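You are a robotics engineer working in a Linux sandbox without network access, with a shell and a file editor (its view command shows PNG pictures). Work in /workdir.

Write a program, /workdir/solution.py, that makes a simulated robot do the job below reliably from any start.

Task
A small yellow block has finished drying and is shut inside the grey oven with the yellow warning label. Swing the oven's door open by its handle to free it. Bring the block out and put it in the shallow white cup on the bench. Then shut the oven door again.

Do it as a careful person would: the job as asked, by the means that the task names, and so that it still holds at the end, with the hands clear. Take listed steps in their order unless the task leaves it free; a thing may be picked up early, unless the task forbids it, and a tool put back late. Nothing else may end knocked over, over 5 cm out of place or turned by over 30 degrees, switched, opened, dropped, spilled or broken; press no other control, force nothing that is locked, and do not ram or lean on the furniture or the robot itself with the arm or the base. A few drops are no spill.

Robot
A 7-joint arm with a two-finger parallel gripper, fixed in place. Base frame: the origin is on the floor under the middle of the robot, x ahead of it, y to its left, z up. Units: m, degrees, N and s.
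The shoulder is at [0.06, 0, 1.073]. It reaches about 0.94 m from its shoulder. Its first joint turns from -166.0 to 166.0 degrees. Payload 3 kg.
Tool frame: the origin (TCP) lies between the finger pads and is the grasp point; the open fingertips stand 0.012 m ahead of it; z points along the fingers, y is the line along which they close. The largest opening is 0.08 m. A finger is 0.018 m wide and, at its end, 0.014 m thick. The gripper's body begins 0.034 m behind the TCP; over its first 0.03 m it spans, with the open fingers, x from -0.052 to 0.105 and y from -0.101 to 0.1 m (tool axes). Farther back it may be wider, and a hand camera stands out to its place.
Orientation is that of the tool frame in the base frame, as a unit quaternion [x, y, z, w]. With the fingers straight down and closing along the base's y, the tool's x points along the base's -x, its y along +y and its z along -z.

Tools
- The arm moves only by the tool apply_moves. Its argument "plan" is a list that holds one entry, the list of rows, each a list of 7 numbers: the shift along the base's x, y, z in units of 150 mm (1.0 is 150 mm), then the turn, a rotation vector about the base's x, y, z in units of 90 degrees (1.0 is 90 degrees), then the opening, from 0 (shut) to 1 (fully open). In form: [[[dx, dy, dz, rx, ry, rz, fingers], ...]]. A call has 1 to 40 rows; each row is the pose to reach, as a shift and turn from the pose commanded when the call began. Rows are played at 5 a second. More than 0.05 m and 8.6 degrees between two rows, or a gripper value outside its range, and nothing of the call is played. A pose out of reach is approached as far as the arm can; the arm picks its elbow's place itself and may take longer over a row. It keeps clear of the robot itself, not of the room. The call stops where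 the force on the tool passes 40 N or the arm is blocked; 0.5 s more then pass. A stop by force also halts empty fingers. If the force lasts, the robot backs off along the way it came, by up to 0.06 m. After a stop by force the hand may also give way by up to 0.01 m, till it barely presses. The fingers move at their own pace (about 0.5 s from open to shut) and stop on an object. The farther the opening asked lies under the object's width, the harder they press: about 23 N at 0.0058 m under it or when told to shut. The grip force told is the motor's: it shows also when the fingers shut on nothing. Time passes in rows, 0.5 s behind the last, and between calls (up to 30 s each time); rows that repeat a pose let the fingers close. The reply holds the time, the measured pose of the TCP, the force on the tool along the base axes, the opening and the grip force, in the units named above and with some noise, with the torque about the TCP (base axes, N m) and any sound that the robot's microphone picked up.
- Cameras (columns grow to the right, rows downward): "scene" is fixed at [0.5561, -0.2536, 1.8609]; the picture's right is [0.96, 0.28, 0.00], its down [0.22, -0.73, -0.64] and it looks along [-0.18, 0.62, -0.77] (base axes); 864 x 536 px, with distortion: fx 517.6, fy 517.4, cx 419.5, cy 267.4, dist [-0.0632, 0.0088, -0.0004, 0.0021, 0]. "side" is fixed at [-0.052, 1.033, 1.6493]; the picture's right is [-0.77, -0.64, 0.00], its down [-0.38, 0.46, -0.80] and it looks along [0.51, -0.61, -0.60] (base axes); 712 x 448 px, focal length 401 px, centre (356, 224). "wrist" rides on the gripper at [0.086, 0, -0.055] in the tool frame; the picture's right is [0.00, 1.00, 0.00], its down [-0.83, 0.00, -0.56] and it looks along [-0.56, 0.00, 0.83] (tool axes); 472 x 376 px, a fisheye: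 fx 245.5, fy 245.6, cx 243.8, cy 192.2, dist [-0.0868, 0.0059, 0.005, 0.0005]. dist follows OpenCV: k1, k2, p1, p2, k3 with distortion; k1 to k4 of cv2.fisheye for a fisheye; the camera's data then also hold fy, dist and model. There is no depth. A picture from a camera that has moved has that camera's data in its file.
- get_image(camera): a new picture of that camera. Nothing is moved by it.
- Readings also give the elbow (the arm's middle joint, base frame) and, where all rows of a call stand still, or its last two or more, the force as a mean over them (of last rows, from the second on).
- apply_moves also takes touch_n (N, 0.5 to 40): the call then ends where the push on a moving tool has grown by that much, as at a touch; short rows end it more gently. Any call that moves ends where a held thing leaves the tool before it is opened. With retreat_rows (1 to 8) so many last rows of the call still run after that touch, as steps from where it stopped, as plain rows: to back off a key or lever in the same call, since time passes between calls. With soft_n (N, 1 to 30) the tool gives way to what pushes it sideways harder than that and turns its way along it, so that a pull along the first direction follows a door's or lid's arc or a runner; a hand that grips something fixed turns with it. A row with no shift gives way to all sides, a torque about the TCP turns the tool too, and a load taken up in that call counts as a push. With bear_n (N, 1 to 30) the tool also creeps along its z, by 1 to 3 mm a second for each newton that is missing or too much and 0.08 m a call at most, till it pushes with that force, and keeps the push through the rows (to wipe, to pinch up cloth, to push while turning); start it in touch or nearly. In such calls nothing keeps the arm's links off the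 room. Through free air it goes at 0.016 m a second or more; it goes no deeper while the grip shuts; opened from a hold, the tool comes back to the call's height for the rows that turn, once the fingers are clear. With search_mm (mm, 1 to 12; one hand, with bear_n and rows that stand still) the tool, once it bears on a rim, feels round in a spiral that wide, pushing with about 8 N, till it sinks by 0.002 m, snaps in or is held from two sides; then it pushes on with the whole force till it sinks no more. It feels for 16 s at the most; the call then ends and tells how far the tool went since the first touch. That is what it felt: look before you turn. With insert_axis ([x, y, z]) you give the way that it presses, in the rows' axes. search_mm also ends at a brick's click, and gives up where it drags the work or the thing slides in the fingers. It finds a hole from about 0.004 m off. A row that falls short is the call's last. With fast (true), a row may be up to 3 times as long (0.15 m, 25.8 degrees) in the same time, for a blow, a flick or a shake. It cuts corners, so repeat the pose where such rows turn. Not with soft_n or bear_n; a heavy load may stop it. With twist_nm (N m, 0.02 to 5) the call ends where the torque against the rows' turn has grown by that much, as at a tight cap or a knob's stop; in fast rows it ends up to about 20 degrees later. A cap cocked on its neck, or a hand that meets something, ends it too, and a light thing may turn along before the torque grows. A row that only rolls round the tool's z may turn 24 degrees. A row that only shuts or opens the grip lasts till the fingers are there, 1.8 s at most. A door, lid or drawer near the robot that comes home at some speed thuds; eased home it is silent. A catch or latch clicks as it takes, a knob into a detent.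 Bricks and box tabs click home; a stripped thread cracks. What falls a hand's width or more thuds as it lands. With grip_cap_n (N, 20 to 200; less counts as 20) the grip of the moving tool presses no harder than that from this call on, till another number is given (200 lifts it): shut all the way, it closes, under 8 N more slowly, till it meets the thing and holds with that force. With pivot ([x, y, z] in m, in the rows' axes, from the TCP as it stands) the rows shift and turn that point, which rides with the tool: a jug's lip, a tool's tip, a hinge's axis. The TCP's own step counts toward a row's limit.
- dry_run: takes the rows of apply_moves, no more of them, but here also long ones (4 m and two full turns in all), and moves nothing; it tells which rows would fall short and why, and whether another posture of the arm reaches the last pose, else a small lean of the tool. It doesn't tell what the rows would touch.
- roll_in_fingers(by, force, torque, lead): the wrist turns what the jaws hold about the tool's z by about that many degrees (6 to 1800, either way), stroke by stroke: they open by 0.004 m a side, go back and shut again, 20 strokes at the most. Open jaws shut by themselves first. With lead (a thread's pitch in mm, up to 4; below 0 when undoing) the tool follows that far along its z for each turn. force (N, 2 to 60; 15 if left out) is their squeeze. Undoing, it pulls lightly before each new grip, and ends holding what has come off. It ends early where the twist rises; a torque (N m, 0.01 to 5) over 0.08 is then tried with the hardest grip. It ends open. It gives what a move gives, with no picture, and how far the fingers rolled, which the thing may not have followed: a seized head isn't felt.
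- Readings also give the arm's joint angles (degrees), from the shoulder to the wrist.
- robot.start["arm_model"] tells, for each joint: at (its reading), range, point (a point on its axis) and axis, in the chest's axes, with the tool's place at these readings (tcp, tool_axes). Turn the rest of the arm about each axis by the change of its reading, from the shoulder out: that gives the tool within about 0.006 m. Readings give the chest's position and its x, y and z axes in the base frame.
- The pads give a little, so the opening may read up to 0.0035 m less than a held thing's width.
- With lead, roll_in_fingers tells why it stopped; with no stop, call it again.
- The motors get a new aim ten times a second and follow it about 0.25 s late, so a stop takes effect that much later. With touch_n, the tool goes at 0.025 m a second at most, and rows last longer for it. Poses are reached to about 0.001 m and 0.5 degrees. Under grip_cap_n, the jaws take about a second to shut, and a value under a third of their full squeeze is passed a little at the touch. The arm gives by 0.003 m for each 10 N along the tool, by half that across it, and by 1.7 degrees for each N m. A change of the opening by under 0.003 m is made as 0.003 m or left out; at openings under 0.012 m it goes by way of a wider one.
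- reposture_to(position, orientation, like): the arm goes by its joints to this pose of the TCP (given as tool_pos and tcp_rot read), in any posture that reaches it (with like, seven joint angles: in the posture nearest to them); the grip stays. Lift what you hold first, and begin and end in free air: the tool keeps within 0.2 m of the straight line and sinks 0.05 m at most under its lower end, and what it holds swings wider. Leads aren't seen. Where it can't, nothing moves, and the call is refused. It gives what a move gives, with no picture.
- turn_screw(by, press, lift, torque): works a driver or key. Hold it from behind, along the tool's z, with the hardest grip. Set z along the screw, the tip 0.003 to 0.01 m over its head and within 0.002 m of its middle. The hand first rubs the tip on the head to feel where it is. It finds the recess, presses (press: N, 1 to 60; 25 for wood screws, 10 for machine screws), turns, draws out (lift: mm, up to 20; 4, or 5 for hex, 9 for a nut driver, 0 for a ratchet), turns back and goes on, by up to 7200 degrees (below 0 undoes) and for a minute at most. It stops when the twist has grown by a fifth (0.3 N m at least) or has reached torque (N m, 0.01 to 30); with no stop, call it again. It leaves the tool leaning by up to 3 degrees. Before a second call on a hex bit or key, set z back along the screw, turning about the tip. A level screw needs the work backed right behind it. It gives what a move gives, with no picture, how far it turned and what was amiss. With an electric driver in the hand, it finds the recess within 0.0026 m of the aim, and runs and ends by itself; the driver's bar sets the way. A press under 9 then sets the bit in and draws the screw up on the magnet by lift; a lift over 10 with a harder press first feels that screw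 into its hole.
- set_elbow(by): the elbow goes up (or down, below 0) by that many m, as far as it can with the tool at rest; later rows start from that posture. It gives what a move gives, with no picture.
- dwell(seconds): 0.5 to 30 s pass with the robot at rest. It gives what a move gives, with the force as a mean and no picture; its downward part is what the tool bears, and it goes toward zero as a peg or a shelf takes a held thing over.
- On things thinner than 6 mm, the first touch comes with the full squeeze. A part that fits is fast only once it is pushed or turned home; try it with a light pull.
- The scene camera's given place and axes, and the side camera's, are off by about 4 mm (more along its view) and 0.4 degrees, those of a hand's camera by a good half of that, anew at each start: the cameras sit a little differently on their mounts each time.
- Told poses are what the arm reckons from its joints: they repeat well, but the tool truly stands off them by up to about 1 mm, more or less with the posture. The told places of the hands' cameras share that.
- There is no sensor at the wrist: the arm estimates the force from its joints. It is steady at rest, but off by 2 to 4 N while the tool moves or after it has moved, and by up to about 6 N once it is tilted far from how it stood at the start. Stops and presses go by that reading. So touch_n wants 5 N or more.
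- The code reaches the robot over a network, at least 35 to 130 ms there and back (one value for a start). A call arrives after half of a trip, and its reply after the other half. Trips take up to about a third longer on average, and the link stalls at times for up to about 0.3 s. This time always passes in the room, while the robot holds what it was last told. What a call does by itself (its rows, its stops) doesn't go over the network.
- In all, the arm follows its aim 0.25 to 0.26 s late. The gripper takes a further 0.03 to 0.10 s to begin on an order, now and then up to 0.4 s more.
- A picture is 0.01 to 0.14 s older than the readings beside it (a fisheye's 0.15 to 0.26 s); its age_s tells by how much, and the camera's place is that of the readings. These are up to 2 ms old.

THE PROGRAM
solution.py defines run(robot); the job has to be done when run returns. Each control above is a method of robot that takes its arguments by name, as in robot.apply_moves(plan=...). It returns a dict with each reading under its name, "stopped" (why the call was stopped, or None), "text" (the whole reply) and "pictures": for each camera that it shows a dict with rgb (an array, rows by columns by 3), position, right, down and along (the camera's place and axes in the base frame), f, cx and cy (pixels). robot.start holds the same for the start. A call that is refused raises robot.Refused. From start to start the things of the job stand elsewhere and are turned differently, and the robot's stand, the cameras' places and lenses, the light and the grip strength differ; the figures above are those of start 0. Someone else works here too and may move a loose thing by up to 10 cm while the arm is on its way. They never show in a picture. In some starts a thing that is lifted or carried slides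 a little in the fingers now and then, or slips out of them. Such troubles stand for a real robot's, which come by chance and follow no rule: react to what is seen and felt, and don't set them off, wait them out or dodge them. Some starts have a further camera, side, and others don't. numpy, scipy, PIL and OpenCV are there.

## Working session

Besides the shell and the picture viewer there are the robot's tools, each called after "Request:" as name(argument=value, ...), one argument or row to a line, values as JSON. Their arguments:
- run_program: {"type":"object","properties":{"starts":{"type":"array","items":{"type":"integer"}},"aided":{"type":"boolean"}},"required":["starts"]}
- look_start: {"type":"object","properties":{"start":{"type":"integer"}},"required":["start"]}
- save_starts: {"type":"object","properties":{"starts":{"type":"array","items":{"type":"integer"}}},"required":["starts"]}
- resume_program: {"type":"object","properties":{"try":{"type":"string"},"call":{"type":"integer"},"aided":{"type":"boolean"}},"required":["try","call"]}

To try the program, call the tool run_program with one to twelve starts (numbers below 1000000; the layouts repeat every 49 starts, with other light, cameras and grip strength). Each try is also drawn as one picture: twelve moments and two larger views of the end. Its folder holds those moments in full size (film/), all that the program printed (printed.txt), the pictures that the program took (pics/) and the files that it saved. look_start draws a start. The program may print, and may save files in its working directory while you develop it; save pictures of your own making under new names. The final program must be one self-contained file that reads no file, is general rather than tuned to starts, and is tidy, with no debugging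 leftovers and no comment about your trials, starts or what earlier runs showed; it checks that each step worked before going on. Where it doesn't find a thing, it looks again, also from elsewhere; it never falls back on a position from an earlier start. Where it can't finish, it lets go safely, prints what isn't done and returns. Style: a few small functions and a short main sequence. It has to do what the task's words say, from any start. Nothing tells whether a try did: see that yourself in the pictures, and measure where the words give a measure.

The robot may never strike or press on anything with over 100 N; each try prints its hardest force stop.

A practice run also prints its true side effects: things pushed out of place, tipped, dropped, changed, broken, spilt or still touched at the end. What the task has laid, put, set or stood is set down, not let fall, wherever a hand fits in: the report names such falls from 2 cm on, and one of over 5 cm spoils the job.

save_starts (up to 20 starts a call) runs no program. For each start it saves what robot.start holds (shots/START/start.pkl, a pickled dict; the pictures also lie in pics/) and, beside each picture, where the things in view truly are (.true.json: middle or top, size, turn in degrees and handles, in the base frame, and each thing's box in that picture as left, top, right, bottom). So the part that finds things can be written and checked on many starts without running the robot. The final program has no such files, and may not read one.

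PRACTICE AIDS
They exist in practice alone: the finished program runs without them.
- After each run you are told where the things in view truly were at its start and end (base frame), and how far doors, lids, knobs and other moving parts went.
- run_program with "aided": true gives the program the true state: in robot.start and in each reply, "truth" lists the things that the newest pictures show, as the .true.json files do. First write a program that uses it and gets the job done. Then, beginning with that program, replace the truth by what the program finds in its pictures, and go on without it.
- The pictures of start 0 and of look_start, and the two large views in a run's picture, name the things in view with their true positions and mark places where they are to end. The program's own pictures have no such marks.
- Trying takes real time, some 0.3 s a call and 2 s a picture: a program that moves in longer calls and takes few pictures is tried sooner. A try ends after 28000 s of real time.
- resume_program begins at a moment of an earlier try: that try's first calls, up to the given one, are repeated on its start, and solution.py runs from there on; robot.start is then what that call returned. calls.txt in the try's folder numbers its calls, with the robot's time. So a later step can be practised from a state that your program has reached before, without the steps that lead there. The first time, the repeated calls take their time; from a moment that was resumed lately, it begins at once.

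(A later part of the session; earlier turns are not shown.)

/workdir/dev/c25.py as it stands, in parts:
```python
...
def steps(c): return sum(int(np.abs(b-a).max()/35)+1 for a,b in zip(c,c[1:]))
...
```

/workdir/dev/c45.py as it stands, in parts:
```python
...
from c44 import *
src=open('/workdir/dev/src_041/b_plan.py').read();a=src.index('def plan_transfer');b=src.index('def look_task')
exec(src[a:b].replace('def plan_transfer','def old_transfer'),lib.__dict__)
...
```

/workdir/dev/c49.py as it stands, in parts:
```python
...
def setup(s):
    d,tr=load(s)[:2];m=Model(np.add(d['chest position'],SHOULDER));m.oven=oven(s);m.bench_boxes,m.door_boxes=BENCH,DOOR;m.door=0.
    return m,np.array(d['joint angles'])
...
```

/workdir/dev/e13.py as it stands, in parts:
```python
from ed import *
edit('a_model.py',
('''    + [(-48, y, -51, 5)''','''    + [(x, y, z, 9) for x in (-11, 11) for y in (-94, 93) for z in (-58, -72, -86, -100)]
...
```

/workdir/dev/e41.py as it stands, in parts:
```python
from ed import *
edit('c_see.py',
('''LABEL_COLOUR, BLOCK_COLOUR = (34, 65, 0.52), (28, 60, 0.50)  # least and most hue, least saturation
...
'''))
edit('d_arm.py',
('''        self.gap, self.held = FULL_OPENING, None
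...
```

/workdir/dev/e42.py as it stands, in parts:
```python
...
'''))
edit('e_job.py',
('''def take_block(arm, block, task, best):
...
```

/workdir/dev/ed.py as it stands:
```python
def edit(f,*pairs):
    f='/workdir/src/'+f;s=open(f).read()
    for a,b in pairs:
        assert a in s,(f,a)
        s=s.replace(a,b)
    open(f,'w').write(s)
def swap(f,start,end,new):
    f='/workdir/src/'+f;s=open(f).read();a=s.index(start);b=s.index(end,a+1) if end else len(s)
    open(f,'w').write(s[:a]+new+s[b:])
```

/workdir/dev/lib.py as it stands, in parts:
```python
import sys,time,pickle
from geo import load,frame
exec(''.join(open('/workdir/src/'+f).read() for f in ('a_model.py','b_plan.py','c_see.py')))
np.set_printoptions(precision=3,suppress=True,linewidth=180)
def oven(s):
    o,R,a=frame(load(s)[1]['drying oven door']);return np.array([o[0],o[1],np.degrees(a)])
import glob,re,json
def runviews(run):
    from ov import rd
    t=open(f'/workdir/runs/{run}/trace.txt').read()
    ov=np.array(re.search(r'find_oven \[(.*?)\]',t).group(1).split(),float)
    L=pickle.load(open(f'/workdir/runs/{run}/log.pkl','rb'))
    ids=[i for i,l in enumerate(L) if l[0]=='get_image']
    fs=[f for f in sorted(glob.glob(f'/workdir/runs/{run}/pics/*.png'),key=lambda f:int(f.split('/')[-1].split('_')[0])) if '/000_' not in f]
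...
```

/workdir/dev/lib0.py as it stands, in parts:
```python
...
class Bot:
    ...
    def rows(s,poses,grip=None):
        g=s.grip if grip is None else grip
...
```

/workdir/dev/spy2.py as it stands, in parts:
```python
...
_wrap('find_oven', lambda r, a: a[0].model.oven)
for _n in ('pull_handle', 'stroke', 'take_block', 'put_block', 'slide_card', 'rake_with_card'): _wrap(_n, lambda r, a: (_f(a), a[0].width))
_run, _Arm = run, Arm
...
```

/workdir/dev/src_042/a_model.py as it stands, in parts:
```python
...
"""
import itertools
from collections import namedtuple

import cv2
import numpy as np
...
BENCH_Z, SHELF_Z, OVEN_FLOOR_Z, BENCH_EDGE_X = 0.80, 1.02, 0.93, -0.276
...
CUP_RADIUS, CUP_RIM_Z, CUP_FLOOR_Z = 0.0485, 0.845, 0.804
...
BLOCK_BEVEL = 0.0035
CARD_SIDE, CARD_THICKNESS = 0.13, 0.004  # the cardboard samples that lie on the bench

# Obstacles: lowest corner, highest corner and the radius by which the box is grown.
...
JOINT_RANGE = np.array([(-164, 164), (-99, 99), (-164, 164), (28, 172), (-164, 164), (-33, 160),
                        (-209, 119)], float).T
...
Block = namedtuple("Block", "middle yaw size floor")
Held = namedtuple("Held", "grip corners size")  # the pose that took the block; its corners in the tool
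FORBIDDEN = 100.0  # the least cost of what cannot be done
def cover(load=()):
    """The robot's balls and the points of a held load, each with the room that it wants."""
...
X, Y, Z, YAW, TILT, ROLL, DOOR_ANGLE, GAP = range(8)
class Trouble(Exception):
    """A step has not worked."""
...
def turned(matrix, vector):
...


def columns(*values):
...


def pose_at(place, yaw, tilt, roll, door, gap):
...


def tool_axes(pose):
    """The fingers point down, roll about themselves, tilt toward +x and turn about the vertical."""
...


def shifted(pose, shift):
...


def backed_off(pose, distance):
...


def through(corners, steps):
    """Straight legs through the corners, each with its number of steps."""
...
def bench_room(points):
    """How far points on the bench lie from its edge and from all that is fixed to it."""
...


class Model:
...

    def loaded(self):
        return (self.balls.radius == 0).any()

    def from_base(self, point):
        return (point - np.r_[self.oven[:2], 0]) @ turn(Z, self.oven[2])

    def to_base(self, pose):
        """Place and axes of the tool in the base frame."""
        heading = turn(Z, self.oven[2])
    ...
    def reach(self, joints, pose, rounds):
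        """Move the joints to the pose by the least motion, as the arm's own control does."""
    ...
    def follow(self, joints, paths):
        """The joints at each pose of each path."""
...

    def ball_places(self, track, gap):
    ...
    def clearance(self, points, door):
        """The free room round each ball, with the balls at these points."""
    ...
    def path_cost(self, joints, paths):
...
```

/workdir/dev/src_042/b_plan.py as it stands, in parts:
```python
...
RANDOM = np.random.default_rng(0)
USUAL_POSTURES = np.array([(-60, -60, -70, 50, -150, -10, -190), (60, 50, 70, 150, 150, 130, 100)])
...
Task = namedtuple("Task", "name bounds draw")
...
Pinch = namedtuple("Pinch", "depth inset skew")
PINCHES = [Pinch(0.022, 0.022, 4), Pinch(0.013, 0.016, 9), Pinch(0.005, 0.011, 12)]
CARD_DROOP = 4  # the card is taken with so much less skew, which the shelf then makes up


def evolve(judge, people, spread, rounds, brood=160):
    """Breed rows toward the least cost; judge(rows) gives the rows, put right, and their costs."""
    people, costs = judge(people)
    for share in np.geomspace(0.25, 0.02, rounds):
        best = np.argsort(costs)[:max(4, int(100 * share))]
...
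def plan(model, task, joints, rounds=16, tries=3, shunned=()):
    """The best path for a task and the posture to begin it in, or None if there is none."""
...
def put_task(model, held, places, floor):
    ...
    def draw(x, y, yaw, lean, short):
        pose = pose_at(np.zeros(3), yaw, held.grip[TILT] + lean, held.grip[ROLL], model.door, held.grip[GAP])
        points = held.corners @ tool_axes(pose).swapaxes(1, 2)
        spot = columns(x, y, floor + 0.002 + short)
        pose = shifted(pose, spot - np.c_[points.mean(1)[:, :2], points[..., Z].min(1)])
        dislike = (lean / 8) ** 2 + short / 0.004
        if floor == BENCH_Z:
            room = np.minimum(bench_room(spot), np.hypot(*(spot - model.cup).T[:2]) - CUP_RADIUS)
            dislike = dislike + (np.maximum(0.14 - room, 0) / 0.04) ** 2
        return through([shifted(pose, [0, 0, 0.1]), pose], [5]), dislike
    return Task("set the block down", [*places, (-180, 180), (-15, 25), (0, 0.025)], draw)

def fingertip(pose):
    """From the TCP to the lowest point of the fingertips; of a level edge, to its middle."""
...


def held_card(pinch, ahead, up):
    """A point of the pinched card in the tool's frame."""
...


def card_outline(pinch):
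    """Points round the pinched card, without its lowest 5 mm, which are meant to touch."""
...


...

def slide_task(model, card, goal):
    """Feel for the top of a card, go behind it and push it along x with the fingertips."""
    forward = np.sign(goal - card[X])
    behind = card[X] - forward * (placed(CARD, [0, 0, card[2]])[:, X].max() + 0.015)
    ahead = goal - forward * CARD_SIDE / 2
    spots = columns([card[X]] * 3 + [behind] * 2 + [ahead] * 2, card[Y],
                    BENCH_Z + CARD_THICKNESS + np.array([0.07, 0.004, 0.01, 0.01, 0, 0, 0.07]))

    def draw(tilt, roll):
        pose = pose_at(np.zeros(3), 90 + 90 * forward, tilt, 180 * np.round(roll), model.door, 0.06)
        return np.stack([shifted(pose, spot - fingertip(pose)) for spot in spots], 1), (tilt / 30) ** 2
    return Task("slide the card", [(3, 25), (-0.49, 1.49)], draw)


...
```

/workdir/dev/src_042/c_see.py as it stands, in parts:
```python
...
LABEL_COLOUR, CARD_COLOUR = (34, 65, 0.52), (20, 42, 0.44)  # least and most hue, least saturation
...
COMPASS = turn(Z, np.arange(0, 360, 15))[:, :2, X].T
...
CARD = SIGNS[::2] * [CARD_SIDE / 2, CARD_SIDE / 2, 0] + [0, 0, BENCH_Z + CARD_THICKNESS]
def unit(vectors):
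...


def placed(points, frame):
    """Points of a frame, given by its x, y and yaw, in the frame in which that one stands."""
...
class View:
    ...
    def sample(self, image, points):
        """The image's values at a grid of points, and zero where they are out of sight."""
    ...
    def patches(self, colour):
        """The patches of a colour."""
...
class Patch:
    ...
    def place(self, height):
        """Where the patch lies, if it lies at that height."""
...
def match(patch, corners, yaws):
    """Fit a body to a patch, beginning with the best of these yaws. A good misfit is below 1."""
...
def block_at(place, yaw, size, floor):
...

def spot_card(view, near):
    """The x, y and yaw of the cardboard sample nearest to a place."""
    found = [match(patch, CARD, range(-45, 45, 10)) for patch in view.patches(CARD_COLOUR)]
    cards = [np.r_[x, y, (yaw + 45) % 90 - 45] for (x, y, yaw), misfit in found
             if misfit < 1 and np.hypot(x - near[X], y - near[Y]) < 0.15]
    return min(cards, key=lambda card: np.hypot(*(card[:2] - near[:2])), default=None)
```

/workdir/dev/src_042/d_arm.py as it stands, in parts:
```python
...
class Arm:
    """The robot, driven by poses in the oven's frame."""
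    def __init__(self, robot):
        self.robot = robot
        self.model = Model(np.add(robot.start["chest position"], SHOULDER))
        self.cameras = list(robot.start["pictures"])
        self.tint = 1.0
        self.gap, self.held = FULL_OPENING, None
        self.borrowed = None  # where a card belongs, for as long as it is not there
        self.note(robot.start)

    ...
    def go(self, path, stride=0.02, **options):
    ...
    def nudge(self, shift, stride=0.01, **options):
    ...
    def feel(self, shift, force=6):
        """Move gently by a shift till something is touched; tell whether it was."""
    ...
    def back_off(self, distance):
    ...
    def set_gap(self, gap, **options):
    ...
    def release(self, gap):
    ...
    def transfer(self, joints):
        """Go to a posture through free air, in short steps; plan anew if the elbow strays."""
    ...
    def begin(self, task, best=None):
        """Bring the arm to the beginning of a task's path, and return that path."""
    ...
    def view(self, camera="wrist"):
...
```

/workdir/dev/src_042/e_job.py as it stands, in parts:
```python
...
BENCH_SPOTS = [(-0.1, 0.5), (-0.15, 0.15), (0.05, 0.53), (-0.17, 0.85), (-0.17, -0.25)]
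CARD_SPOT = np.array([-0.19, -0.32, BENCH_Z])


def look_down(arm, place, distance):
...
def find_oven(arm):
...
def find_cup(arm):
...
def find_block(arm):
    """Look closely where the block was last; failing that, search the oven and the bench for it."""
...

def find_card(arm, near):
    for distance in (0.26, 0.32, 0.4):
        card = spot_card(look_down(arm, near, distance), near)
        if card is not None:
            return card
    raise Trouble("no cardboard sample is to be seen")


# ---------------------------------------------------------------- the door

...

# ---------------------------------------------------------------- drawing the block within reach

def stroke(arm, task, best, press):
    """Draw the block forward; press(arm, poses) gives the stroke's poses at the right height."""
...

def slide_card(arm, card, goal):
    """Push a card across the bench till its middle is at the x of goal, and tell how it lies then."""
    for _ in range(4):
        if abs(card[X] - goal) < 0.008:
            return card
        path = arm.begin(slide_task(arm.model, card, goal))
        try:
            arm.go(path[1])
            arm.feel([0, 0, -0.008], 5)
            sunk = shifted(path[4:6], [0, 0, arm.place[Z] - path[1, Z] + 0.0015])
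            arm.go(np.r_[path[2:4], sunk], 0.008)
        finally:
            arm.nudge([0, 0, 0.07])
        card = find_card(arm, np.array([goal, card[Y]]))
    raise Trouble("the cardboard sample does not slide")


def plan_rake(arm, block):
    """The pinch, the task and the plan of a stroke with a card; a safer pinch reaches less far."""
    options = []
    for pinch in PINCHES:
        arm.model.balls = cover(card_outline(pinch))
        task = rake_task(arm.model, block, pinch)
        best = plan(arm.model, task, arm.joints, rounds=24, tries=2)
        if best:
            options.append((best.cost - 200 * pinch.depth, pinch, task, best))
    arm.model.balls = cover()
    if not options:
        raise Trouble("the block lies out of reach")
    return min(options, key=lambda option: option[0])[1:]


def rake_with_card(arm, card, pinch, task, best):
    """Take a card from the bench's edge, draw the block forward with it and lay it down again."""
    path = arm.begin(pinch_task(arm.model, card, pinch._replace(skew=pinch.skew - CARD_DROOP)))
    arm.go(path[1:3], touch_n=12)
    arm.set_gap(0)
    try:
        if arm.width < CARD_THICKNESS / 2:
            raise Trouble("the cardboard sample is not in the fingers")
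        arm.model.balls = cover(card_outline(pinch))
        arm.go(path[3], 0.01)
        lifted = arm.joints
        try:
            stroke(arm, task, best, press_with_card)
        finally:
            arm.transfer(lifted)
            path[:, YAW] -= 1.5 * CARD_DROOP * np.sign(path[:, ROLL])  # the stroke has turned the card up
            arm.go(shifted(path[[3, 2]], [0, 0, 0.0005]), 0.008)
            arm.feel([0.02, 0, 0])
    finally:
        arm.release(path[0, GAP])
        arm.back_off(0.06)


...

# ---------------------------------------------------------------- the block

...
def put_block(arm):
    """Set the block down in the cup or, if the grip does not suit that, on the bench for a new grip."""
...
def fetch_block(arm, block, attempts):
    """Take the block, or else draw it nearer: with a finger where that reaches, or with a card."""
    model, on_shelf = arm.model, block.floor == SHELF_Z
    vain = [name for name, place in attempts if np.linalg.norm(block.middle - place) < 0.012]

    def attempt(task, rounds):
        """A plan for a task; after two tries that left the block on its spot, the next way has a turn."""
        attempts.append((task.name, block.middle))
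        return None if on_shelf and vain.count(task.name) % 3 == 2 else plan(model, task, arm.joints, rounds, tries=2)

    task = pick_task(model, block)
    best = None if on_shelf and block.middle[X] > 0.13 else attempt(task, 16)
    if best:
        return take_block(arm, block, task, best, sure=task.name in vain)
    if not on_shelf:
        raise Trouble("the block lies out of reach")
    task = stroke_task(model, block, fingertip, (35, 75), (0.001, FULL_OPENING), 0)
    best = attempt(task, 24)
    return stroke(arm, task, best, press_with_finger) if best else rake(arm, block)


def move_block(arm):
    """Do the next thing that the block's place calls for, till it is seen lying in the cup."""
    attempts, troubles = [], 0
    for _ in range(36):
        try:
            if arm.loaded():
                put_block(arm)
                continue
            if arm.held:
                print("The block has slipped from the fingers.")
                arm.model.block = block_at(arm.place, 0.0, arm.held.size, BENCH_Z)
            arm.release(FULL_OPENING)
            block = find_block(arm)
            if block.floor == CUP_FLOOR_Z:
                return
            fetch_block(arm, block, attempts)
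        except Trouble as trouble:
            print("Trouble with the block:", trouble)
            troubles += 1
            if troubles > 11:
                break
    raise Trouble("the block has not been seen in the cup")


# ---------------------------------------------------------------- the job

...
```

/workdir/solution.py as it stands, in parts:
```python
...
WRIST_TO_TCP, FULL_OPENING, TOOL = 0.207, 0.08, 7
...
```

```bash
cd /workdir/dev && for f in ../runs/03[0-6]*/trace.txt ../runs/04[12]*/trace.txt; do grep -m1 "spot_cup \[" $f; done | tr -d '[]' | awk '{print $3,$4}' | sort -k2 -n | awk 'NR<=6||NR%25==0{print}' ; cat > e45.py <<'E'
from ed import *
edit('a_model.py',
 ('import itertools\nfrom collections import namedtuple\n','import itertools\nfrom collections import namedtuple\nfrom contextlib import contextmanager\n'),
 ('''CARD_SIDE, CARD_THICKNESS = 0.13, 0.004  # the cardboard samples that lie on the bench
''','''CARD_SIDE, CARD_THICKNESS = 0.13, 0.004  # the cardboard samples that lie in a row on the bench
CARD_SPOT, OTHER_CARDS = (-0.18, -0.32), [(-0.18, -0.12), (-0.18, -0.52)]  # the middle one is borrowed
'''),
 ('''Held = namedtuple(''','''Card = namedtuple("Card", "x y yaw quarters")  # the quarter turns of its print; None if it lies face down
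Held = namedtuple('''),
 ('''    def loaded(self):
        return (self.balls.radius == 0).any()
''','''    def loaded(self):
        return (self.balls.radius == 0).any()

    def spare_bench(self, points):
        """How far points on the bench lie from its edge, from what is fixed and from what is loose."""
        return np.min([bench_room(points)] + [np.linalg.norm(points[..., :2] - thing[:2], axis=-1) - CUP_RADIUS
                                              for thing in (self.cup, *OTHER_CARDS)], axis=0)
'''))
edit('b_plan.py',
 ('''            room = np.minimum(bench_room(spot), np.hypot(*(spot - model.cup).T[:2]) - CUP_RADIUS)
            dislike = dislike + (np.maximum(0.14 - room, 0) / 0.04) ** 2
        return through([shifted(pose, [0, 0, 0.1]), pose], [5]), dislike
''','''            dislike = dislike + (np.maximum(0.12 - model.spare_bench(spot), 0) / 0.04) ** 2 + ((x + 0.1) / 0.05) ** 2
        return through([shifted(pose, [0, 0, 0.08]), pose], [4]), dislike
'''),
 ('''CARD_DROOP = 4  # the card is taken with so much less skew, which the shelf then makes up
''','''CARD_DROOP = 4  # the card is taken with so much less skew, which the shelf then makes up
OVERHANG_X, TURNING_Y = BENCH_EDGE_X + 0.024, 0.13  # a card's middle: for a pinch, and to be turned

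# Two level fingertips push a thing from behind; one corner of the shut fingers drags it by its top.
Touch = namedtuple("Touch", "gap tilts cants")
PUSH, DRAG = Touch(0.06, (3, 25), (0, 0)), Touch(0.001, (15, 50), (5, 25))
'''))
swap('b_plan.py','def slide_task(',None,'''def slide_task(model, touch, top, start, end):
    """Feel for a top, then trail the fingertips from one spot to another at about that height."""
    heading = np.degrees(np.arctan2(start[Y] - end[Y], start[X] - end[X]))
    spots = np.array([top, top, top, start, start, end, end]) + columns(0, 0, [0.07, 0.004, 0.01, 0.01, 0, 0, 0.07])

    def draw(tilt, cant, flip):
        pose = pose_at(np.zeros(3), heading, tilt, cant + 180 * np.round(flip), model.door, touch.gap)
        return np.stack([shifted(pose, spot - fingertip(pose)) for spot in spots], 1), (tilt / 30) ** 2
    return Task("slide a thing along the bench", [touch.tilts, touch.cants, (-0.49, 1.49)], draw)


def pinch_pose(model, x, y, yaw, pinch, side):
    """The level hand on a card that stands out over the bench's edge, with its camera to one side."""
    side = np.where(side > 0, 1, -1)
    pose = pose_at(np.zeros(3), yaw - side * pinch.skew, 90, 180 - 90 * side, model.door, 0.03)
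    middle = columns(x, y, BENCH_Z + CARD_THICKNESS / 2)
    return shifted(pose, middle - turned(tool_axes(pose), held_card(pinch, CARD_SIDE / 2, CARD_SIDE / 2)))


def pinch_task(model, card, pinch):
    """Pinch a card and lift it."""
    def draw(side):
        pose = pinch_pose(model, *card[:3], pinch, side)
        return through([backed_off(pose, 0.06), pose, shifted(pose, [0, 0, 0.06])], [2, 1]), 0 * side
    return Task("take the card", [(-1, 1)], draw)


def relay_task(model, card, home):
    """Pinch a card and lay it down again: face up, turned as it was and in its own row, as far as can be."""
    def draw(side, skew, corner, quarters, homeward):
        pinch, corner, quarters = Pinch(0.016, 0.016, skew), np.round(corner), np.round(quarters)
        face_down = card.quarters is None
        awry = 1 + 0 * side if face_down else np.abs((card.quarters + quarters + 2) % 4 - 2)
        away = (awry > 0) | (homeward < 0)
        take = pinch_pose(model, card.x, card.y, card.yaw + 90 * corner, pinch, side)
        lay = pinch_pose(model, OVERHANG_X, np.where(away, TURNING_Y, home.y), 90 * (corner + quarters), pinch,
                         -side if face_down else side)
        there, back = ([backed_off(pose, 0.06), pose, shifted(pose, [0, 0, 0.06]), shifted(pose, [0.07, 0, 0.16])]
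                       for pose in (take, lay))
        return through(there + back[::-1], [2, 1, 2, 10, 2, 1, 2]), 10 * awry + 5 * away
    return Task("lay the card right", [(-1, 1), (-60, 10), (-1.49, 1.49), (-1.49, 1.49), (-1, 3)], draw)


''')
swap('c_see.py','def spot_card(',None,'''def ink(view, frame):
    """How dark the strokes are on that strip of a card which bears the print."""
    strip = columns(*np.mgrid[-0.012:0.018:0.0015, 0.012:0.05:0.0015], BENCH_Z + CARD_THICKNESS)
    shade = view.sample(view.rgb[..., 0], placed(strip, frame)) + 1
    return np.mean(1 - shade / cv2.morphologyEx(shade, cv2.MORPH_CLOSE, np.ones((7, 7))))


def spot_card(view, near, reach):
    """The borrowed cardboard sample, if it is seen on the bench within reach of a place."""
    for patch in view.patches(CARD_COLOUR):
        (x, y, yaw), misfit = match(patch, CARD, range(-45, 45, 10))
        if (misfit < 1 and np.hypot(x - near[X], y - near[Y]) < reach and bench_room(np.array([x, y])) > 0
                and min(np.hypot(x - other[X], y - other[Y]) for other in OTHER_CARDS) > 0.06):
            yaw = (yaw + 45) % 90 - 45
            inks = [ink(view, [x, y, yaw + 90 * quarters]) for quarters in range(4)]
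            return Card(x, y, yaw, np.argmax(inks) if max(inks) > 0.07 else None)
    return None


''')
edit('d_arm.py',
 ('''        self.borrowed = None  # where a card belongs, for as long as it is not there
''','''        self.card = CARD_SPOT
        self.card_home = self.cup_home = None  # where they belong, once they may have been moved
'''))
edit('e_job.py',('CARD_SPOT = np.array([-0.19, -0.32, BENCH_Z])\n',''))
swap('e_job.py','def find_card(','# ---------------------------------------------------------------- the door','''def find_card(arm):
    """Look closely where the sample was last; failing that, search the bench for it."""
    for spot in [None] + BENCH_SPOTS:
        card = spot_card(look_down(arm, spot, 0.36), spot, 0.4) if spot else arm.card
        card = card and spot_card(look_down(arm, card, 0.26), card, 0.15)
        if card:
            arm.card, arm.card_home = card, arm.card_home or card
            return card
    raise Trouble("the cardboard sample is nowhere to be seen")


''')
swap('e_job.py','def slide_card(','def plan_rake(','')
edit('e_job.py',('''# ---------------------------------------------------------------- drawing the block within reach
''','''# ---------------------------------------------------------------- sliding things on the bench

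def slide(arm, task, best=None):
    path = arm.begin(task, best)
    try:
        arm.go(path[1])
        arm.feel([0, 0, -0.008], 5)
        sunk = shifted(path[4:6], [0, 0, arm.place[Z] - path[1, Z] + 0.0015])
        arm.go(np.r_[path[2:4], sunk], 0.008, touch_n=20)
    finally:
        arm.nudge([0, 0, 0.07])


def drag_clear(arm, top):
    """Draw a thing by its top toward the free part of the bench."""
    ends = top + 0.06 * columns(*COMPASS, 0)
    slide(arm, slide_task(arm.model, DRAG, top, top, ends[arm.model.spare_bench(ends).argmax()]))


def slide_card(arm, card, goal):
    """Push a card till its middle is at the x of goal, and tell how it lies then."""
    model = arm.model
    for _ in range(8):
        if abs(card.x - goal) < 0.008:
            return card
        top, forward = np.array([card.x, card.y, BENCH_Z + CARD_THICKNESS]), np.array([np.sign(goal - card.x), 0, 0])
        start = top - forward * (placed(CARD, [0, 0, card.yaw])[:, X].max() + 0.015)
        task = slide_task(model, PUSH, top, start, np.r_[goal, top[1:]] - forward * CARD_SIDE / 2)
        free = all(abs(card.y - thing[Y]) > 0.15 for thing in (model.cup, *OTHER_CARDS))
        best = free and plan(model, task, arm.joints)
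        if best:
            slide(arm, task, best)
            arm.card = (goal, card.y)
        else:
            drag_clear(arm, top)
        card = find_card(arm)
    raise Trouble("the cardboard sample does not slide")


# ---------------------------------------------------------------- drawing the block within reach
'''))
swap('e_job.py','def rake_with_card(','# ---------------------------------------------------------------- the block','''@contextmanager
def holding_card(arm, path):
    """Pinch a card and lift it along the first poses of a path; let go of it at the end."""
    arm.go(path[1:3], touch_n=12)
    arm.set_gap(0)
    try:
        if arm.width < CARD_THICKNESS / 2:
            raise Trouble("the cardboard sample is not in the fingers")
        arm.go(path[3], 0.01)
        yield
    finally:
        arm.release(path[0, GAP])
        arm.back_off(0.06)


def rake(arm, block):
    """Take a cardboard sample from the bench's edge, draw the block forward with it and lay it down again."""
    pinch, task, best = plan_rake(arm, block)
    card = slide_card(arm, find_card(arm), OVERHANG_X)
    path = arm.begin(pinch_task(arm.model, card, pinch._replace(skew=pinch.skew - CARD_DROOP)))
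    with holding_card(arm, path):
        arm.model.balls, lifted = cover(card_outline(pinch)), arm.joints
        try:
            stroke(arm, task, best, press_with_card)
        finally:
            arm.transfer(lifted)
            path[:, YAW] += 1.5 * CARD_DROOP * np.sign(path[:, ROLL] - 180)  # the stroke has turned the card up
            arm.go(shifted(path[[3, 2]], [0, 0, 0.0005]), 0.008)
            arm.feel([0.02, 0, 0])


''')
edit('e_job.py',
 ('''    if not on_shelf:
        raise Trouble("the block lies out of reach")
''','''    if not on_shelf:
        return drag_clear(arm, block.middle + [0, 0, block.size[Z] / 2])
'''),
 ('''                arm.model.block = block_at(arm.place, 0.0, arm.held.size, BENCH_Z)
''','''                arm.model.block = block_at(arm.place, 0.0, arm.held.size, BENCH_Z)
                arm.cup_home = arm.model.cup if arm.cup_home is None else arm.cup_home
'''))
swap('e_job.py','# ---------------------------------------------------------------- the job',None,'''# ---------------------------------------------------------------- tidying up

def return_cup(arm):
    """Push the cup back if a falling block has knocked it from its place."""
    model, home = arm.model, arm.cup_home
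    for _ in range(4):
        if home is None or np.linalg.norm(home - model.cup) < 0.03:
            return
        forward, below_rim = unit(home - model.cup), np.array([0, 0, -0.017])
        start, end = model.cup - 0.07 * forward + below_rim, home - 0.05 * forward + below_rim
        model.cup = home
        slide(arm, slide_task(model, PUSH, start, start, end))
        if find_block(arm).floor != CUP_FLOOR_Z:
            raise Trouble("the block is no longer in the cup")
    raise Trouble("the cup does not slide")


def return_card(arm):
    """Push a borrowed sample back to its place; one that has fallen is first laid right."""
    home = arm.card_home
    for _ in range(9):
        try:
            card = home and find_card(arm)
            if home is None or (card.quarters == home.quarters and abs(card.y - home.y) < 0.04):
                return home and slide_card(arm, card, home.x)
            path = arm.begin(relay_task(arm.model, slide_card(arm, card, OVERHANG_X), home))
            with holding_card(arm, path):
                arm.go(path[4:-3], 0.015)
                arm.go(shifted(path[-3], [0, 0, 0.0005]), 0.008)
                arm.card = (OVERHANG_X, path[-3, Y])
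        except Trouble as trouble:
            print("Trouble with the cardboard sample:", trouble)
    raise Trouble("it does not lie as it did")


# ---------------------------------------------------------------- the job

def let_go(arm):
    """Set down a block that is still in the fingers."""
    try:
        if arm.loaded():
            put_block(arm)
    except (Trouble, arm.robot.Refused) as trouble:
        print("The block is still in the fingers:", trouble)


def carry_out(arm, *steps):
    """Take the steps in their order, and tell whether all have worked."""
    for number, (_, step) in enumerate(steps):
        try:
            step(arm)
        except (Trouble, arm.robot.Refused) as trouble:
            let_go(arm)
            print(f"Not done: {', '.join(name for name, _ in steps[number:])} ({trouble}).")
            return False
    return True


def run(robot):
    arm = Arm(robot)
    if carry_out(arm, ("find the oven", find_oven), ("find the cup", find_cup), ("open the door", open_door),
                 ("put the block into the cup", move_block), ("shut the door", shut_door)):
        print("The block lies in the cup and the oven is shut.")
        carry_out(arm, ("put the cup back", return_cup))
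    if arm.card_home:
        carry_out(arm, ("put the cardboard sample back", return_card))
''')
edit('e_job.py',('''            card = home and find_card(arm)
            if home is None or (card.quarters == home.quarters and abs(card.y - home.y) < 0.04):
                return home and slide_card(arm, card, home.x)
''','''            card = find_card(arm)
            if card.quarters == home.quarters and abs(card.y - home.y) < 0.04:
                slide_card(arm, card, home.x)
                return
'''))
E
python e45.py && cd .. && cat src/*.py > /tmp/t.py && python -m pyflakes /tmp/t.py; wc -l /tmp/t.py
```

```text
-0.132 0.276
-0.14 0.276
-0.096 0.332
-0.104 0.39
-0.234 0.39
-0.19 0.392
-0.12 0.47
-0.06 0.51
-0.14 0.598
1387 /tmp/t.py
python3.13: No module named pyflakes
```

```bash
cd /workdir/dev && cat > e46.py <<'E'
from ed import *
edit('b_plan.py',('BENCH_EDGE_X + 0.024, 0.13 ','BENCH_EDGE_X + 0.024, 0.1 '))
edit('e_job.py',('card.quarters == home.quarters and','card.quarters == 0 and'))
E
python e46.py; cat > c50.py <<'E'
from lib import *
from c49 import setup
home=Card(-.174,-.32,0,0)
for s in [int(a) for a in sys.argv[1:]]:
    m,q=setup(s);out=[]
    for y,yaw,qu in [(.3,0,0),(.3,0,1),(.3,0,2),(.3,0,3),(.3,0,None),(.3,44,0),(.3,-44,1),(.3,44,None),(.1,0,0),(.1,0,1),(.1,0,3),(-.32,0,1),(-.32,0,3),(-.32,0,None),(.5,0,None)]:
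        t=time.process_time();r=plan(m,relay_task(m,Card(OVERHANG_X,y,yaw,qu),home),q)
        out.append(f'  y{y} yaw{yaw} q{qu}: '+(f'{r.cost:.1f} {r.numbers.round(1)} -> y {r.path[-3,Y]:.2f}' if r else 'NONE')+f' {time.process_time()-t:.0f}s')
    print(s,'\n'+'\n'.join(out),flush=True)
E
python c50.py 29 > o1.txt & python c50.py 41 > o2.txt; wait; cat o1.txt o2.txt
```

```text
29 
  y0.3 yaw0 q0: 1.2 [  0.8 -30.8  -0.1   0.3   2.5] -> y -0.37 2s
  y0.3 yaw0 q1: 15.6 [  0.5 -60.   -1.5  -0.3  -0.2] -> y 0.15 2s
  y0.3 yaw0 q2: 25.6 [  0.8 -60.   -1.4   0.3   1.2] -> y 0.15 2s
  y0.3 yaw0 q3: 15.6 [  0.2 -60.   -0.6  -0.    1.8] -> y 0.15 2s
  y0.3 yaw0 qNone: 16.6 [ -0.6 -55.5   0.1  -1.4   0.3] -> y 0.15 2s
  y0.3 yaw44 q0: 0.9 [-1.  -5.6  0.   0.3  3. ] -> y -0.27 2s
  y0.3 yaw-44 q1: 1.5 [ -0.9 -56.4   0.9  -1.4   1.9] -> y -0.27 2s
  y0.3 yaw44 qNone: 16.5 [  0.8 -44.6  -1.3   0.9   1.4] -> y 0.15 2s
  y0.1 yaw0 q0: 0.6 [  0.2 -29.8  -0.4  -0.4   2.5] -> y -0.37 2s
  y0.1 yaw0 q1: 15.6 [  0.5 -34.7  -0.3  -0.   -0.8] -> y 0.05 2s
  y0.1 yaw0 q3: 15.6 [  0.4 -34.7  -0.4   0.1   2.5] -> y 0.05 2s
  y-0.32 yaw0 q1: 15.6 [  0.4 -26.7   0.2   0.4   0.5] -> y 0.05 2s
  y-0.32 yaw0 q3: 15.6 [  0.3 -26.1  -0.3   0.3   0.4] -> y 0.05 2s
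  y-0.32 yaw0 qNone: 16.8 [ 0.9 10.   0.3 -0.3  0.2] -> y 0.15 2s
  y0.5 yaw0 qNone: 16.7 [ -0.3 -55.5   0.3  -0.7   1.9] -> y 0.15 2s
41 
  y0.3 yaw0 q0: 1.2 [ -0.6 -54.9   0.2  -0.    0.5] -> y -0.27 2s
  y0.3 yaw0 q1: 15.6 [ -0.6 -40.8  -0.   -0.    1.2] -> y 0.15 2s
  y0.3 yaw0 q2: 25.6 [ -1.  -40.8  -0.1  -0.    2.2] -> y 0.15 2s
  y0.3 yaw0 q3: 15.6 [ -0.9 -40.8   0.1  -0.1   0.1] -> y 0.15 2s
  y0.3 yaw0 qNone: 17.0 [ -0.1 -55.5  -0.2  -1.5   0.9] -> y 0.15 2s
  y0.3 yaw44 q0: 1.5 [ -1.  -56.7  -0.2  -0.1   1.6] -> y -0.27 2s
  y0.3 yaw-44 q1: 1.6 [ -0.9 -56.8   1.4  -1.5   2.6] -> y -0.27 2s
  y0.3 yaw44 qNone: 17.2 [  0.7 -53.7  -1.1   1.    0.7] -> y 0.15 2s
  y0.1 yaw0 q0: 0.8 [  0.7 -48.1  -0.3   0.3   0.3] -> y -0.37 2s
  y0.1 yaw0 q1: 15.7 [ -0.5 -40.9   0.1   0.1   2.1] -> y 0.15 2s
  y0.1 yaw0 q3: 15.7 [ -0.8 -40.9  -0.5   0.4   0.8] -> y 0.15 2s
  y-0.32 yaw0 q1: 15.8 [  0.3 -47.6   0.1   0.1   0.9] -> y 0.05 2s
  y-0.32 yaw0 q3: 15.8 [  1.  -47.6   0.2  -0.3   0.9] -> y 0.05 2s
  y-0.32 yaw0 qNone: 17.0 [  1.  -55.5  -0.    1.5   2.2] -> y 0.05 2s
  y0.5 yaw0 qNone: 17.5 [  1.  -24.9   0.1   0.1   1.1] -> y 0.15 2s
```

```bash
cd /workdir/dev && cat > e47.py <<'E'
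from ed import *
swap('b_plan.py','def relay_task(',None,'''def relay_task(model, card, home):
    """Pinch a card and lay it down turned over or by a quarter, as it needs; then in its own row if it can be."""
    face_down = card.quarters is None
    quarter = {1: -90, 2: -90, 3: 90}.get(card.quarters, 0)

    def draw(side, skew, corner, homeward):
        pinch, corner = Pinch(0.015, 0.015, skew), 90 * np.round(corner)
        away = (homeward < 0) | face_down | (card.quarters == 2)
        take = pinch_pose(model, card.x, card.y, card.yaw + corner, pinch, side)
        lay = pinch_pose(model, OVERHANG_X, np.where(away, TURNING_Y, home.y), corner + quarter, pinch,
                         -side if face_down else side)
        there, back = ([backed_off(pose, 0.06), pose, shifted(pose, [0, 0, 0.06]), shifted(pose, [0.07, 0, 0.16])]
                       for pose in (take, lay))
        return through(there + back[::-1], [2, 1, 2, 10, 2, 1, 2]), 5.0 * away
    return Task("lay the card right", [(-1, 1), (-60, 10), (-1.49, 1.49), (-1, 3)], draw)


''')
E
python e47.py; python c50.py 29 11 > o1.txt & python c50.py 41 37 > o2.txt; wait; paste o1.txt o2.txt | column -t -s $'\t'
```

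```text
bash: column: command not found
```

```bash
cd /workdir/dev && paste o1.txt o2.txt
```

```text
29 	41 
  y0.3 yaw0 q0: 1.2 [  0.6 -30.9   0.1   1.2] -> y -0.37 2s	  y0.3 yaw0 q0: 1.2 [ -0.7 -55.4   0.1   2.1] -> y -0.27 2s
  y0.3 yaw0 q1: NONE 5s	  y0.3 yaw0 q1: NONE 6s
  y0.3 yaw0 q2: NONE 5s	  y0.3 yaw0 q2: NONE 6s
  y0.3 yaw0 q3: NONE 4s	  y0.3 yaw0 q3: NONE 4s
  y0.3 yaw0 qNone: NONE 6s	  y0.3 yaw0 qNone: 7.8 [-0.2 10.   0.3  2.7] -> y 0.05 2s
  y0.3 yaw44 q0: 0.9 [-0.6 -5.5 -0.3  1.8] -> y -0.27 2s	  y0.3 yaw44 q0: 1.1 [-0.1  0.3  0.   1.5] -> y -0.27 2s
  y0.3 yaw-44 q1: 0.9 [-0.5 -6.1  1.   2. ] -> y -0.27 2s	  y0.3 yaw-44 q1: 1.6 [ -0.2 -57.5   0.5   1.6] -> y -0.27 2s
  y0.3 yaw44 qNone: 6.8 [ -0.6 -11.5  -0.1   2.2] -> y 0.05 2s	  y0.3 yaw44 qNone: NONE 6s
  y0.1 yaw0 q0: 0.6 [  0.2 -30.    0.4   2.6] -> y -0.37 2s	  y0.1 yaw0 q0: 0.8 [  0.6 -48.8   0.4   2.6] -> y -0.37 2s
  y0.1 yaw0 q1: NONE 6s	  y0.1 yaw0 q1: NONE 5s
  y0.1 yaw0 q3: NONE 5s	  y0.1 yaw0 q3: NONE 5s
  y-0.32 yaw0 q1: NONE 3s	  y-0.32 yaw0 q1: NONE 6s
  y-0.32 yaw0 q3: NONE 6s	  y-0.32 yaw0 q3: NONE 5s
  y-0.32 yaw0 qNone: 7.6 [ -0.6 -23.3   0.5   2. ] -> y 0.05 2s	  y-0.32 yaw0 qNone: 7.6 [ -0.  -24.1  -0.1   2.9] -> y 0.05 2s
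  y0.5 yaw0 qNone: 8.0 [  0.6 -20.8   0.2   2.8] -> y 0.15 2s	  y0.5 yaw0 qNone: 7.5 [  0.9 -24.7   0.4  -0.2] -> y 0.15 2s
11 	37 
  y0.3 yaw0 q0: 0.7 [ -0.2 -48.4  -0.2   2.8] -> y -0.27 2s	  y0.3 yaw0 q0: 0.9 [ -0.1 -53.9   0.1   2.6] -> y -0.27 2s
  y0.3 yaw0 q1: NONE 6s	  y0.3 yaw0 q1: NONE 6s
  y0.3 yaw0 q2: NONE 6s	  y0.3 yaw0 q2: NONE 6s
  y0.3 yaw0 q3: NONE 4s	  y0.3 yaw0 q3: NONE 4s
  y0.3 yaw0 qNone: 6.8 [-0.3 10.   0.2  1.2] -> y 0.05 2s	  y0.3 yaw0 qNone: NONE 6s
  y0.3 yaw44 q0: 0.7 [ -0.1 -48.5   0.4   0.2] -> y -0.27 2s	  y0.3 yaw44 q0: 0.6 [-1.  -3.5  0.1  1.9] -> y -0.27 2s
  y0.3 yaw-44 q1: 0.7 [ -0.1 -48.5   0.7   1.4] -> y -0.27 2s	  y0.3 yaw-44 q1: 0.6 [-0.3 -5.4  1.2  2.1] -> y -0.27 2s
  y0.3 yaw44 qNone: NONE 6s	  y0.3 yaw44 qNone: 6.9 [ -0.3 -10.5   0.2   2.5] -> y 0.05 2s
  y0.1 yaw0 q0: 0.6 [ -0.4 -48.5  -0.4   2.5] -> y -0.27 2s	  y0.1 yaw0 q0: 0.6 [  0.7 -31.5  -0.3   1.9] -> y -0.37 2s
  y0.1 yaw0 q1: NONE 5s	  y0.1 yaw0 q1: NONE 6s
  y0.1 yaw0 q3: NONE 5s	  y0.1 yaw0 q3: NONE 5s
  y-0.32 yaw0 q1: NONE 4s	  y-0.32 yaw0 q1: NONE 4s
  y-0.32 yaw0 q3: NONE 6s	  y-0.32 yaw0 q3: NONE 6s
  y-0.32 yaw0 qNone: 7.8 [ -0.9 -16.4   0.1   0.9] -> y 0.05 2s	  y-0.32 yaw0 qNone: 7.0 [ -0.4 -17.5  -0.2   1. ] -> y 0.05 2s
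  y0.5 yaw0 qNone: 6.3 [-0.8 10.  -0.2 -0.7] -> y 0.05 2s	  y0.5 yaw0 qNone: 7.4 [  0.5 -18.4   0.1   0.2] -> y 0.15 2s
```

```bash
cd /workdir/dev && cat > c51.py <<'E'
from lib import *
import lib
from c49 import setup
home=Card(-.174,-.32,0,0)
m,q=setup(41)
lib.FORBIDDEN=100.
for qu in (1,3,None):
  task=relay_task(m,Card(OVERHANG_X,.2,0,qu),home)
  low,high=np.array(task.bounds,float).T
  def judge(rows):
        numbers = np.clip(rows[:, 7:], low, high)
        paths, dislike = task.draw(*numbers.T)
        starts = m.reach(rows[:, :7], paths[:, 0], 12)
        return np.c_[starts, numbers], m.path_cost(starts, paths) + dislike
  for k in range(2):
    numbers = RANDOM.uniform(low, high, (3000, len(low)));postures = RANDOM.uniform(*USUAL_POSTURES, (len(numbers), 7))
    best,cost=evolve(judge,np.c_[postures,numbers],np.r_[[120]*7,high-low],24)
    path=task.draw(*best[7:,None])[0];tr=m.follow(best[None,:7],path)
    free=m.clearance(m.ball_places(tr,path[...,GAP]),path[...,DOOR_ANGLE])[0]
    r=free/m.balls.room-.5;i,j=np.unravel_index(r.argmin(),r.shape)
    print(qu,cost.round(1),best[7:],'worst',i,m.balls.link[j],m.balls.place[j],free[i,j].round(4),'stops',np.minimum(tr[0]-JOINT_RANGE[0],JOINT_RANGE[1]-tr[0]).min(0).round(),'jerk',np.abs(np.diff(tr[0],axis=0)).max().round())
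E
python c51.py
```

```text
1 105.2 [  0.386 -60.      0.452   0.398] worst 2 7 [-0.048 -0.012 -0.051] 0.0049 stops [77. 17. 33. 17.  4. 42. 67.] jerk 16.0
1 105.2 [  1.    -60.     -0.4     0.859] worst 2 7 [-0.048 -0.012 -0.051] 0.0049 stops [35. 17. 79. 17.  4. 42. 67.] jerk 16.0
3 180.1 [ 0.681 -6.272 -1.327 -0.769] worst 0 7 [ 0.09  -0.009 -0.066] -0.026 stops [48. 28. 80.  4.  0. 55. 64.] jerk 25.0
3 180.1 [ 0.002 -5.822 -1.49  -0.807] worst 0 7 [ 0.09  -0.009 -0.066] -0.026 stops [65. 28. 12.  4.  0. 56. 64.] jerk 25.0
None 7.7 [-0.794 -6.53   0.383  1.91 ] worst 20 5 [0.088 0.045 0.   ] 0.0081 stops [48.  7. 82.  8.  7. 85. 11.] jerk 13.0
None 7.7 [-0.589 -6.45  -0.099  1.515] worst 20 5 [0.088 0.045 0.   ] 0.008 stops [48.  7. 82.  8.  7. 85. 11.] jerk 13.0
```

```bash
cd /workdir/dev && cat > e48.py <<'E'
from ed import *
swap('b_plan.py','def pinch_pose(',None,'''def pinch_task(model, card, pinch, sides):
    """Pinch a card that stands out over the bench's edge, with the hand level, and lift it."""
    def draw(side):
        side = np.where(side > 0, 1, -1)
        pose = pose_at(np.zeros(3), card[2] - side * pinch.skew, 90, 90 * side, model.door, 0.03)
        middle = np.r_[card[:2], BENCH_Z + CARD_THICKNESS / 2]
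        pose = shifted(pose, middle - turned(tool_axes(pose), held_card(pinch, CARD_SIDE / 2, CARD_SIDE / 2)))
        return through([backed_off(pose, 0.06), pose, shifted(pose, [0, 0, 0.06])], [2, 1]), 0.0 * side
    return Task("take the card", [sides], draw)


''')
edit('b_plan.py',('''CARD_DROOP = 4 ''','''TURNING_PINCH = Pinch(0.015, 0.015, -56)  # the hand clears the bench before and after a quarter turn
CARD_DROOP = 4 '''))
swap('e_job.py','@contextmanager','# ---------------------------------------------------------------- the block','''@contextmanager
def holding_card(arm, path, pinch):
    """Pinch a card and lift it along a path; let go of it at the end."""
    arm.go(path[1:3], touch_n=12)
    arm.set_gap(0)
    try:
        if arm.width < CARD_THICKNESS / 2:
            raise Trouble("the cardboard sample is not in the fingers")
        arm.model.balls = cover(card_outline(pinch))
        arm.go(path[3], 0.01)
        yield
    finally:
        arm.release(path[0, GAP])
        arm.back_off(0.06)


def lay_card(arm, path, joints):
    """Lay the card down by a path that would take it, from the posture at that path's end."""
    arm.transfer(joints)
    arm.go(shifted(path[[3, 2]], [0, 0, 0.0005]), 0.008)
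    arm.card = (OVERHANG_X, path[2, Y])


def rake(arm, block):
    """Take a cardboard sample from the bench's edge, draw the block forward with it and lay it down again."""
    pinch, task, best = plan_rake(arm, block)
    card = slide_card(arm, find_card(arm), OVERHANG_X)
    path = arm.begin(pinch_task(arm.model, card, pinch._replace(skew=pinch.skew - CARD_DROOP), (-1, 1)))
    with holding_card(arm, path, pinch):
        lifted = arm.joints
        try:
            stroke(arm, task, best, press_with_card)
        finally:
            path[:, YAW] -= 1.5 * CARD_DROOP * np.sign(path[:, ROLL])  # the stroke has turned the card up
            lay_card(arm, path, lifted)
            arm.feel([0.02, 0, 0])


''')
swap('e_job.py','def return_card(','# ---------------------------------------------------------------- the job','''def relay_card(arm, card):
    """Lay a card anew: turned over or by a quarter if it needs that, and else in its own place at the edge."""
    model, side = arm.model, 1 if card.quarters in (1, 2) else -1
    corner = -90 * side * (side * card.yaw > 10)  # the one that stands out over the edge
    if card.quarters is None:
        y, yaw, new_side = TURNING_Y, 0, -side
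    elif card.quarters or corner:
        y, yaw, new_side = TURNING_Y, -90 * side, side
    else:
        y, yaw, new_side = arm.card_home.y, 0, side
    lay = plan(model, pinch_task(model, (OVERHANG_X, y, yaw), TURNING_PINCH, (new_side, new_side)), arm.joints)
    if lay is None:
        raise Trouble("there is no clear way to lay the card down")
    path = arm.begin(pinch_task(model, (card.x, card.y, card.yaw + corner), TURNING_PINCH, (side, side)))
    with holding_card(arm, path, TURNING_PINCH):
        lay_card(arm, lay.path, model.follow(lay.joints[None], lay.path[None])[0, -1])


def return_card(arm):
    """Push the borrowed sample back to its place; if it has fallen, first lay it right."""
    for _ in range(9):
        try:
            card = find_card(arm)
            if card.quarters == 0 and abs(card.y - arm.card_home.y) < 0.04:
                slide_card(arm, card, arm.card_home.x)
                return
            relay_card(arm, slide_card(arm, card, OVERHANG_X))
        except Trouble as trouble:
            print("Trouble with the cardboard sample:", trouble)
    raise Trouble("it does not lie as it did")


''')
E
python e48.py
sed -i "s/'slide_card', 'rake_with_card')/'slide', 'rake', 'relay_card', 'return_cup')/" spy2.py; sed -i "s/rake_with_card/ rake /" sm.sh
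cat > x_drop.py <<'E'


def experiment(robot):
    """Forced drop: take the card and let it fall in front of the oven, then tidy up."""
    arm = Arm(robot); model = arm.model
    find_oven(arm); find_cup(arm)
    seed = int(abs(model.oven[0]) * 1e6) % 1000; rng = np.random.default_rng(seed)
    card = slide_card(arm, find_card(arm), OVERHANG_X)
    pinch = PINCHES[0]
    path = arm.begin(pinch_task(model, card, pinch, (-1, 1)))
    arm.go(path[1:3], touch_n=12); arm.set_gap(0)
    model.balls = cover(card_outline(pinch)); arm.go(path[3], 0.01)
    for _ in range(10):
        yaw, tilt, roll = rng.uniform(-60, 60), rng.uniform(20, 80), rng.choice([-90, 90]) + rng.uniform(-50, 50)
        def draw(z):
            pose = pose_at(np.zeros(3), yaw, tilt, roll + 0 * z, 0, 0.004)
            return shifted(pose, columns(-0.12, 0.2, z) - turned(tool_axes(pose), held_card(pinch, .065, .065)))[:, None], 0 * z
        task = Task('drop', [(0.95, 1.05)], draw); best = plan(model, task, arm.joints, 8, 1)
        if best: break
    arm.begin(task, best)
    arm.release(0.04); arm.back_off(0.03); arm.release(FULL_OPENING)
    carry_out(arm, ("put the cardboard sample back", return_card))
E
cd .. && cat src/*.py dev/spy2.py dev/x_drop.py > solution.py && python -c "import ast;ast.parse(open('solution.py').read())"
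```

```text
(no output)
```

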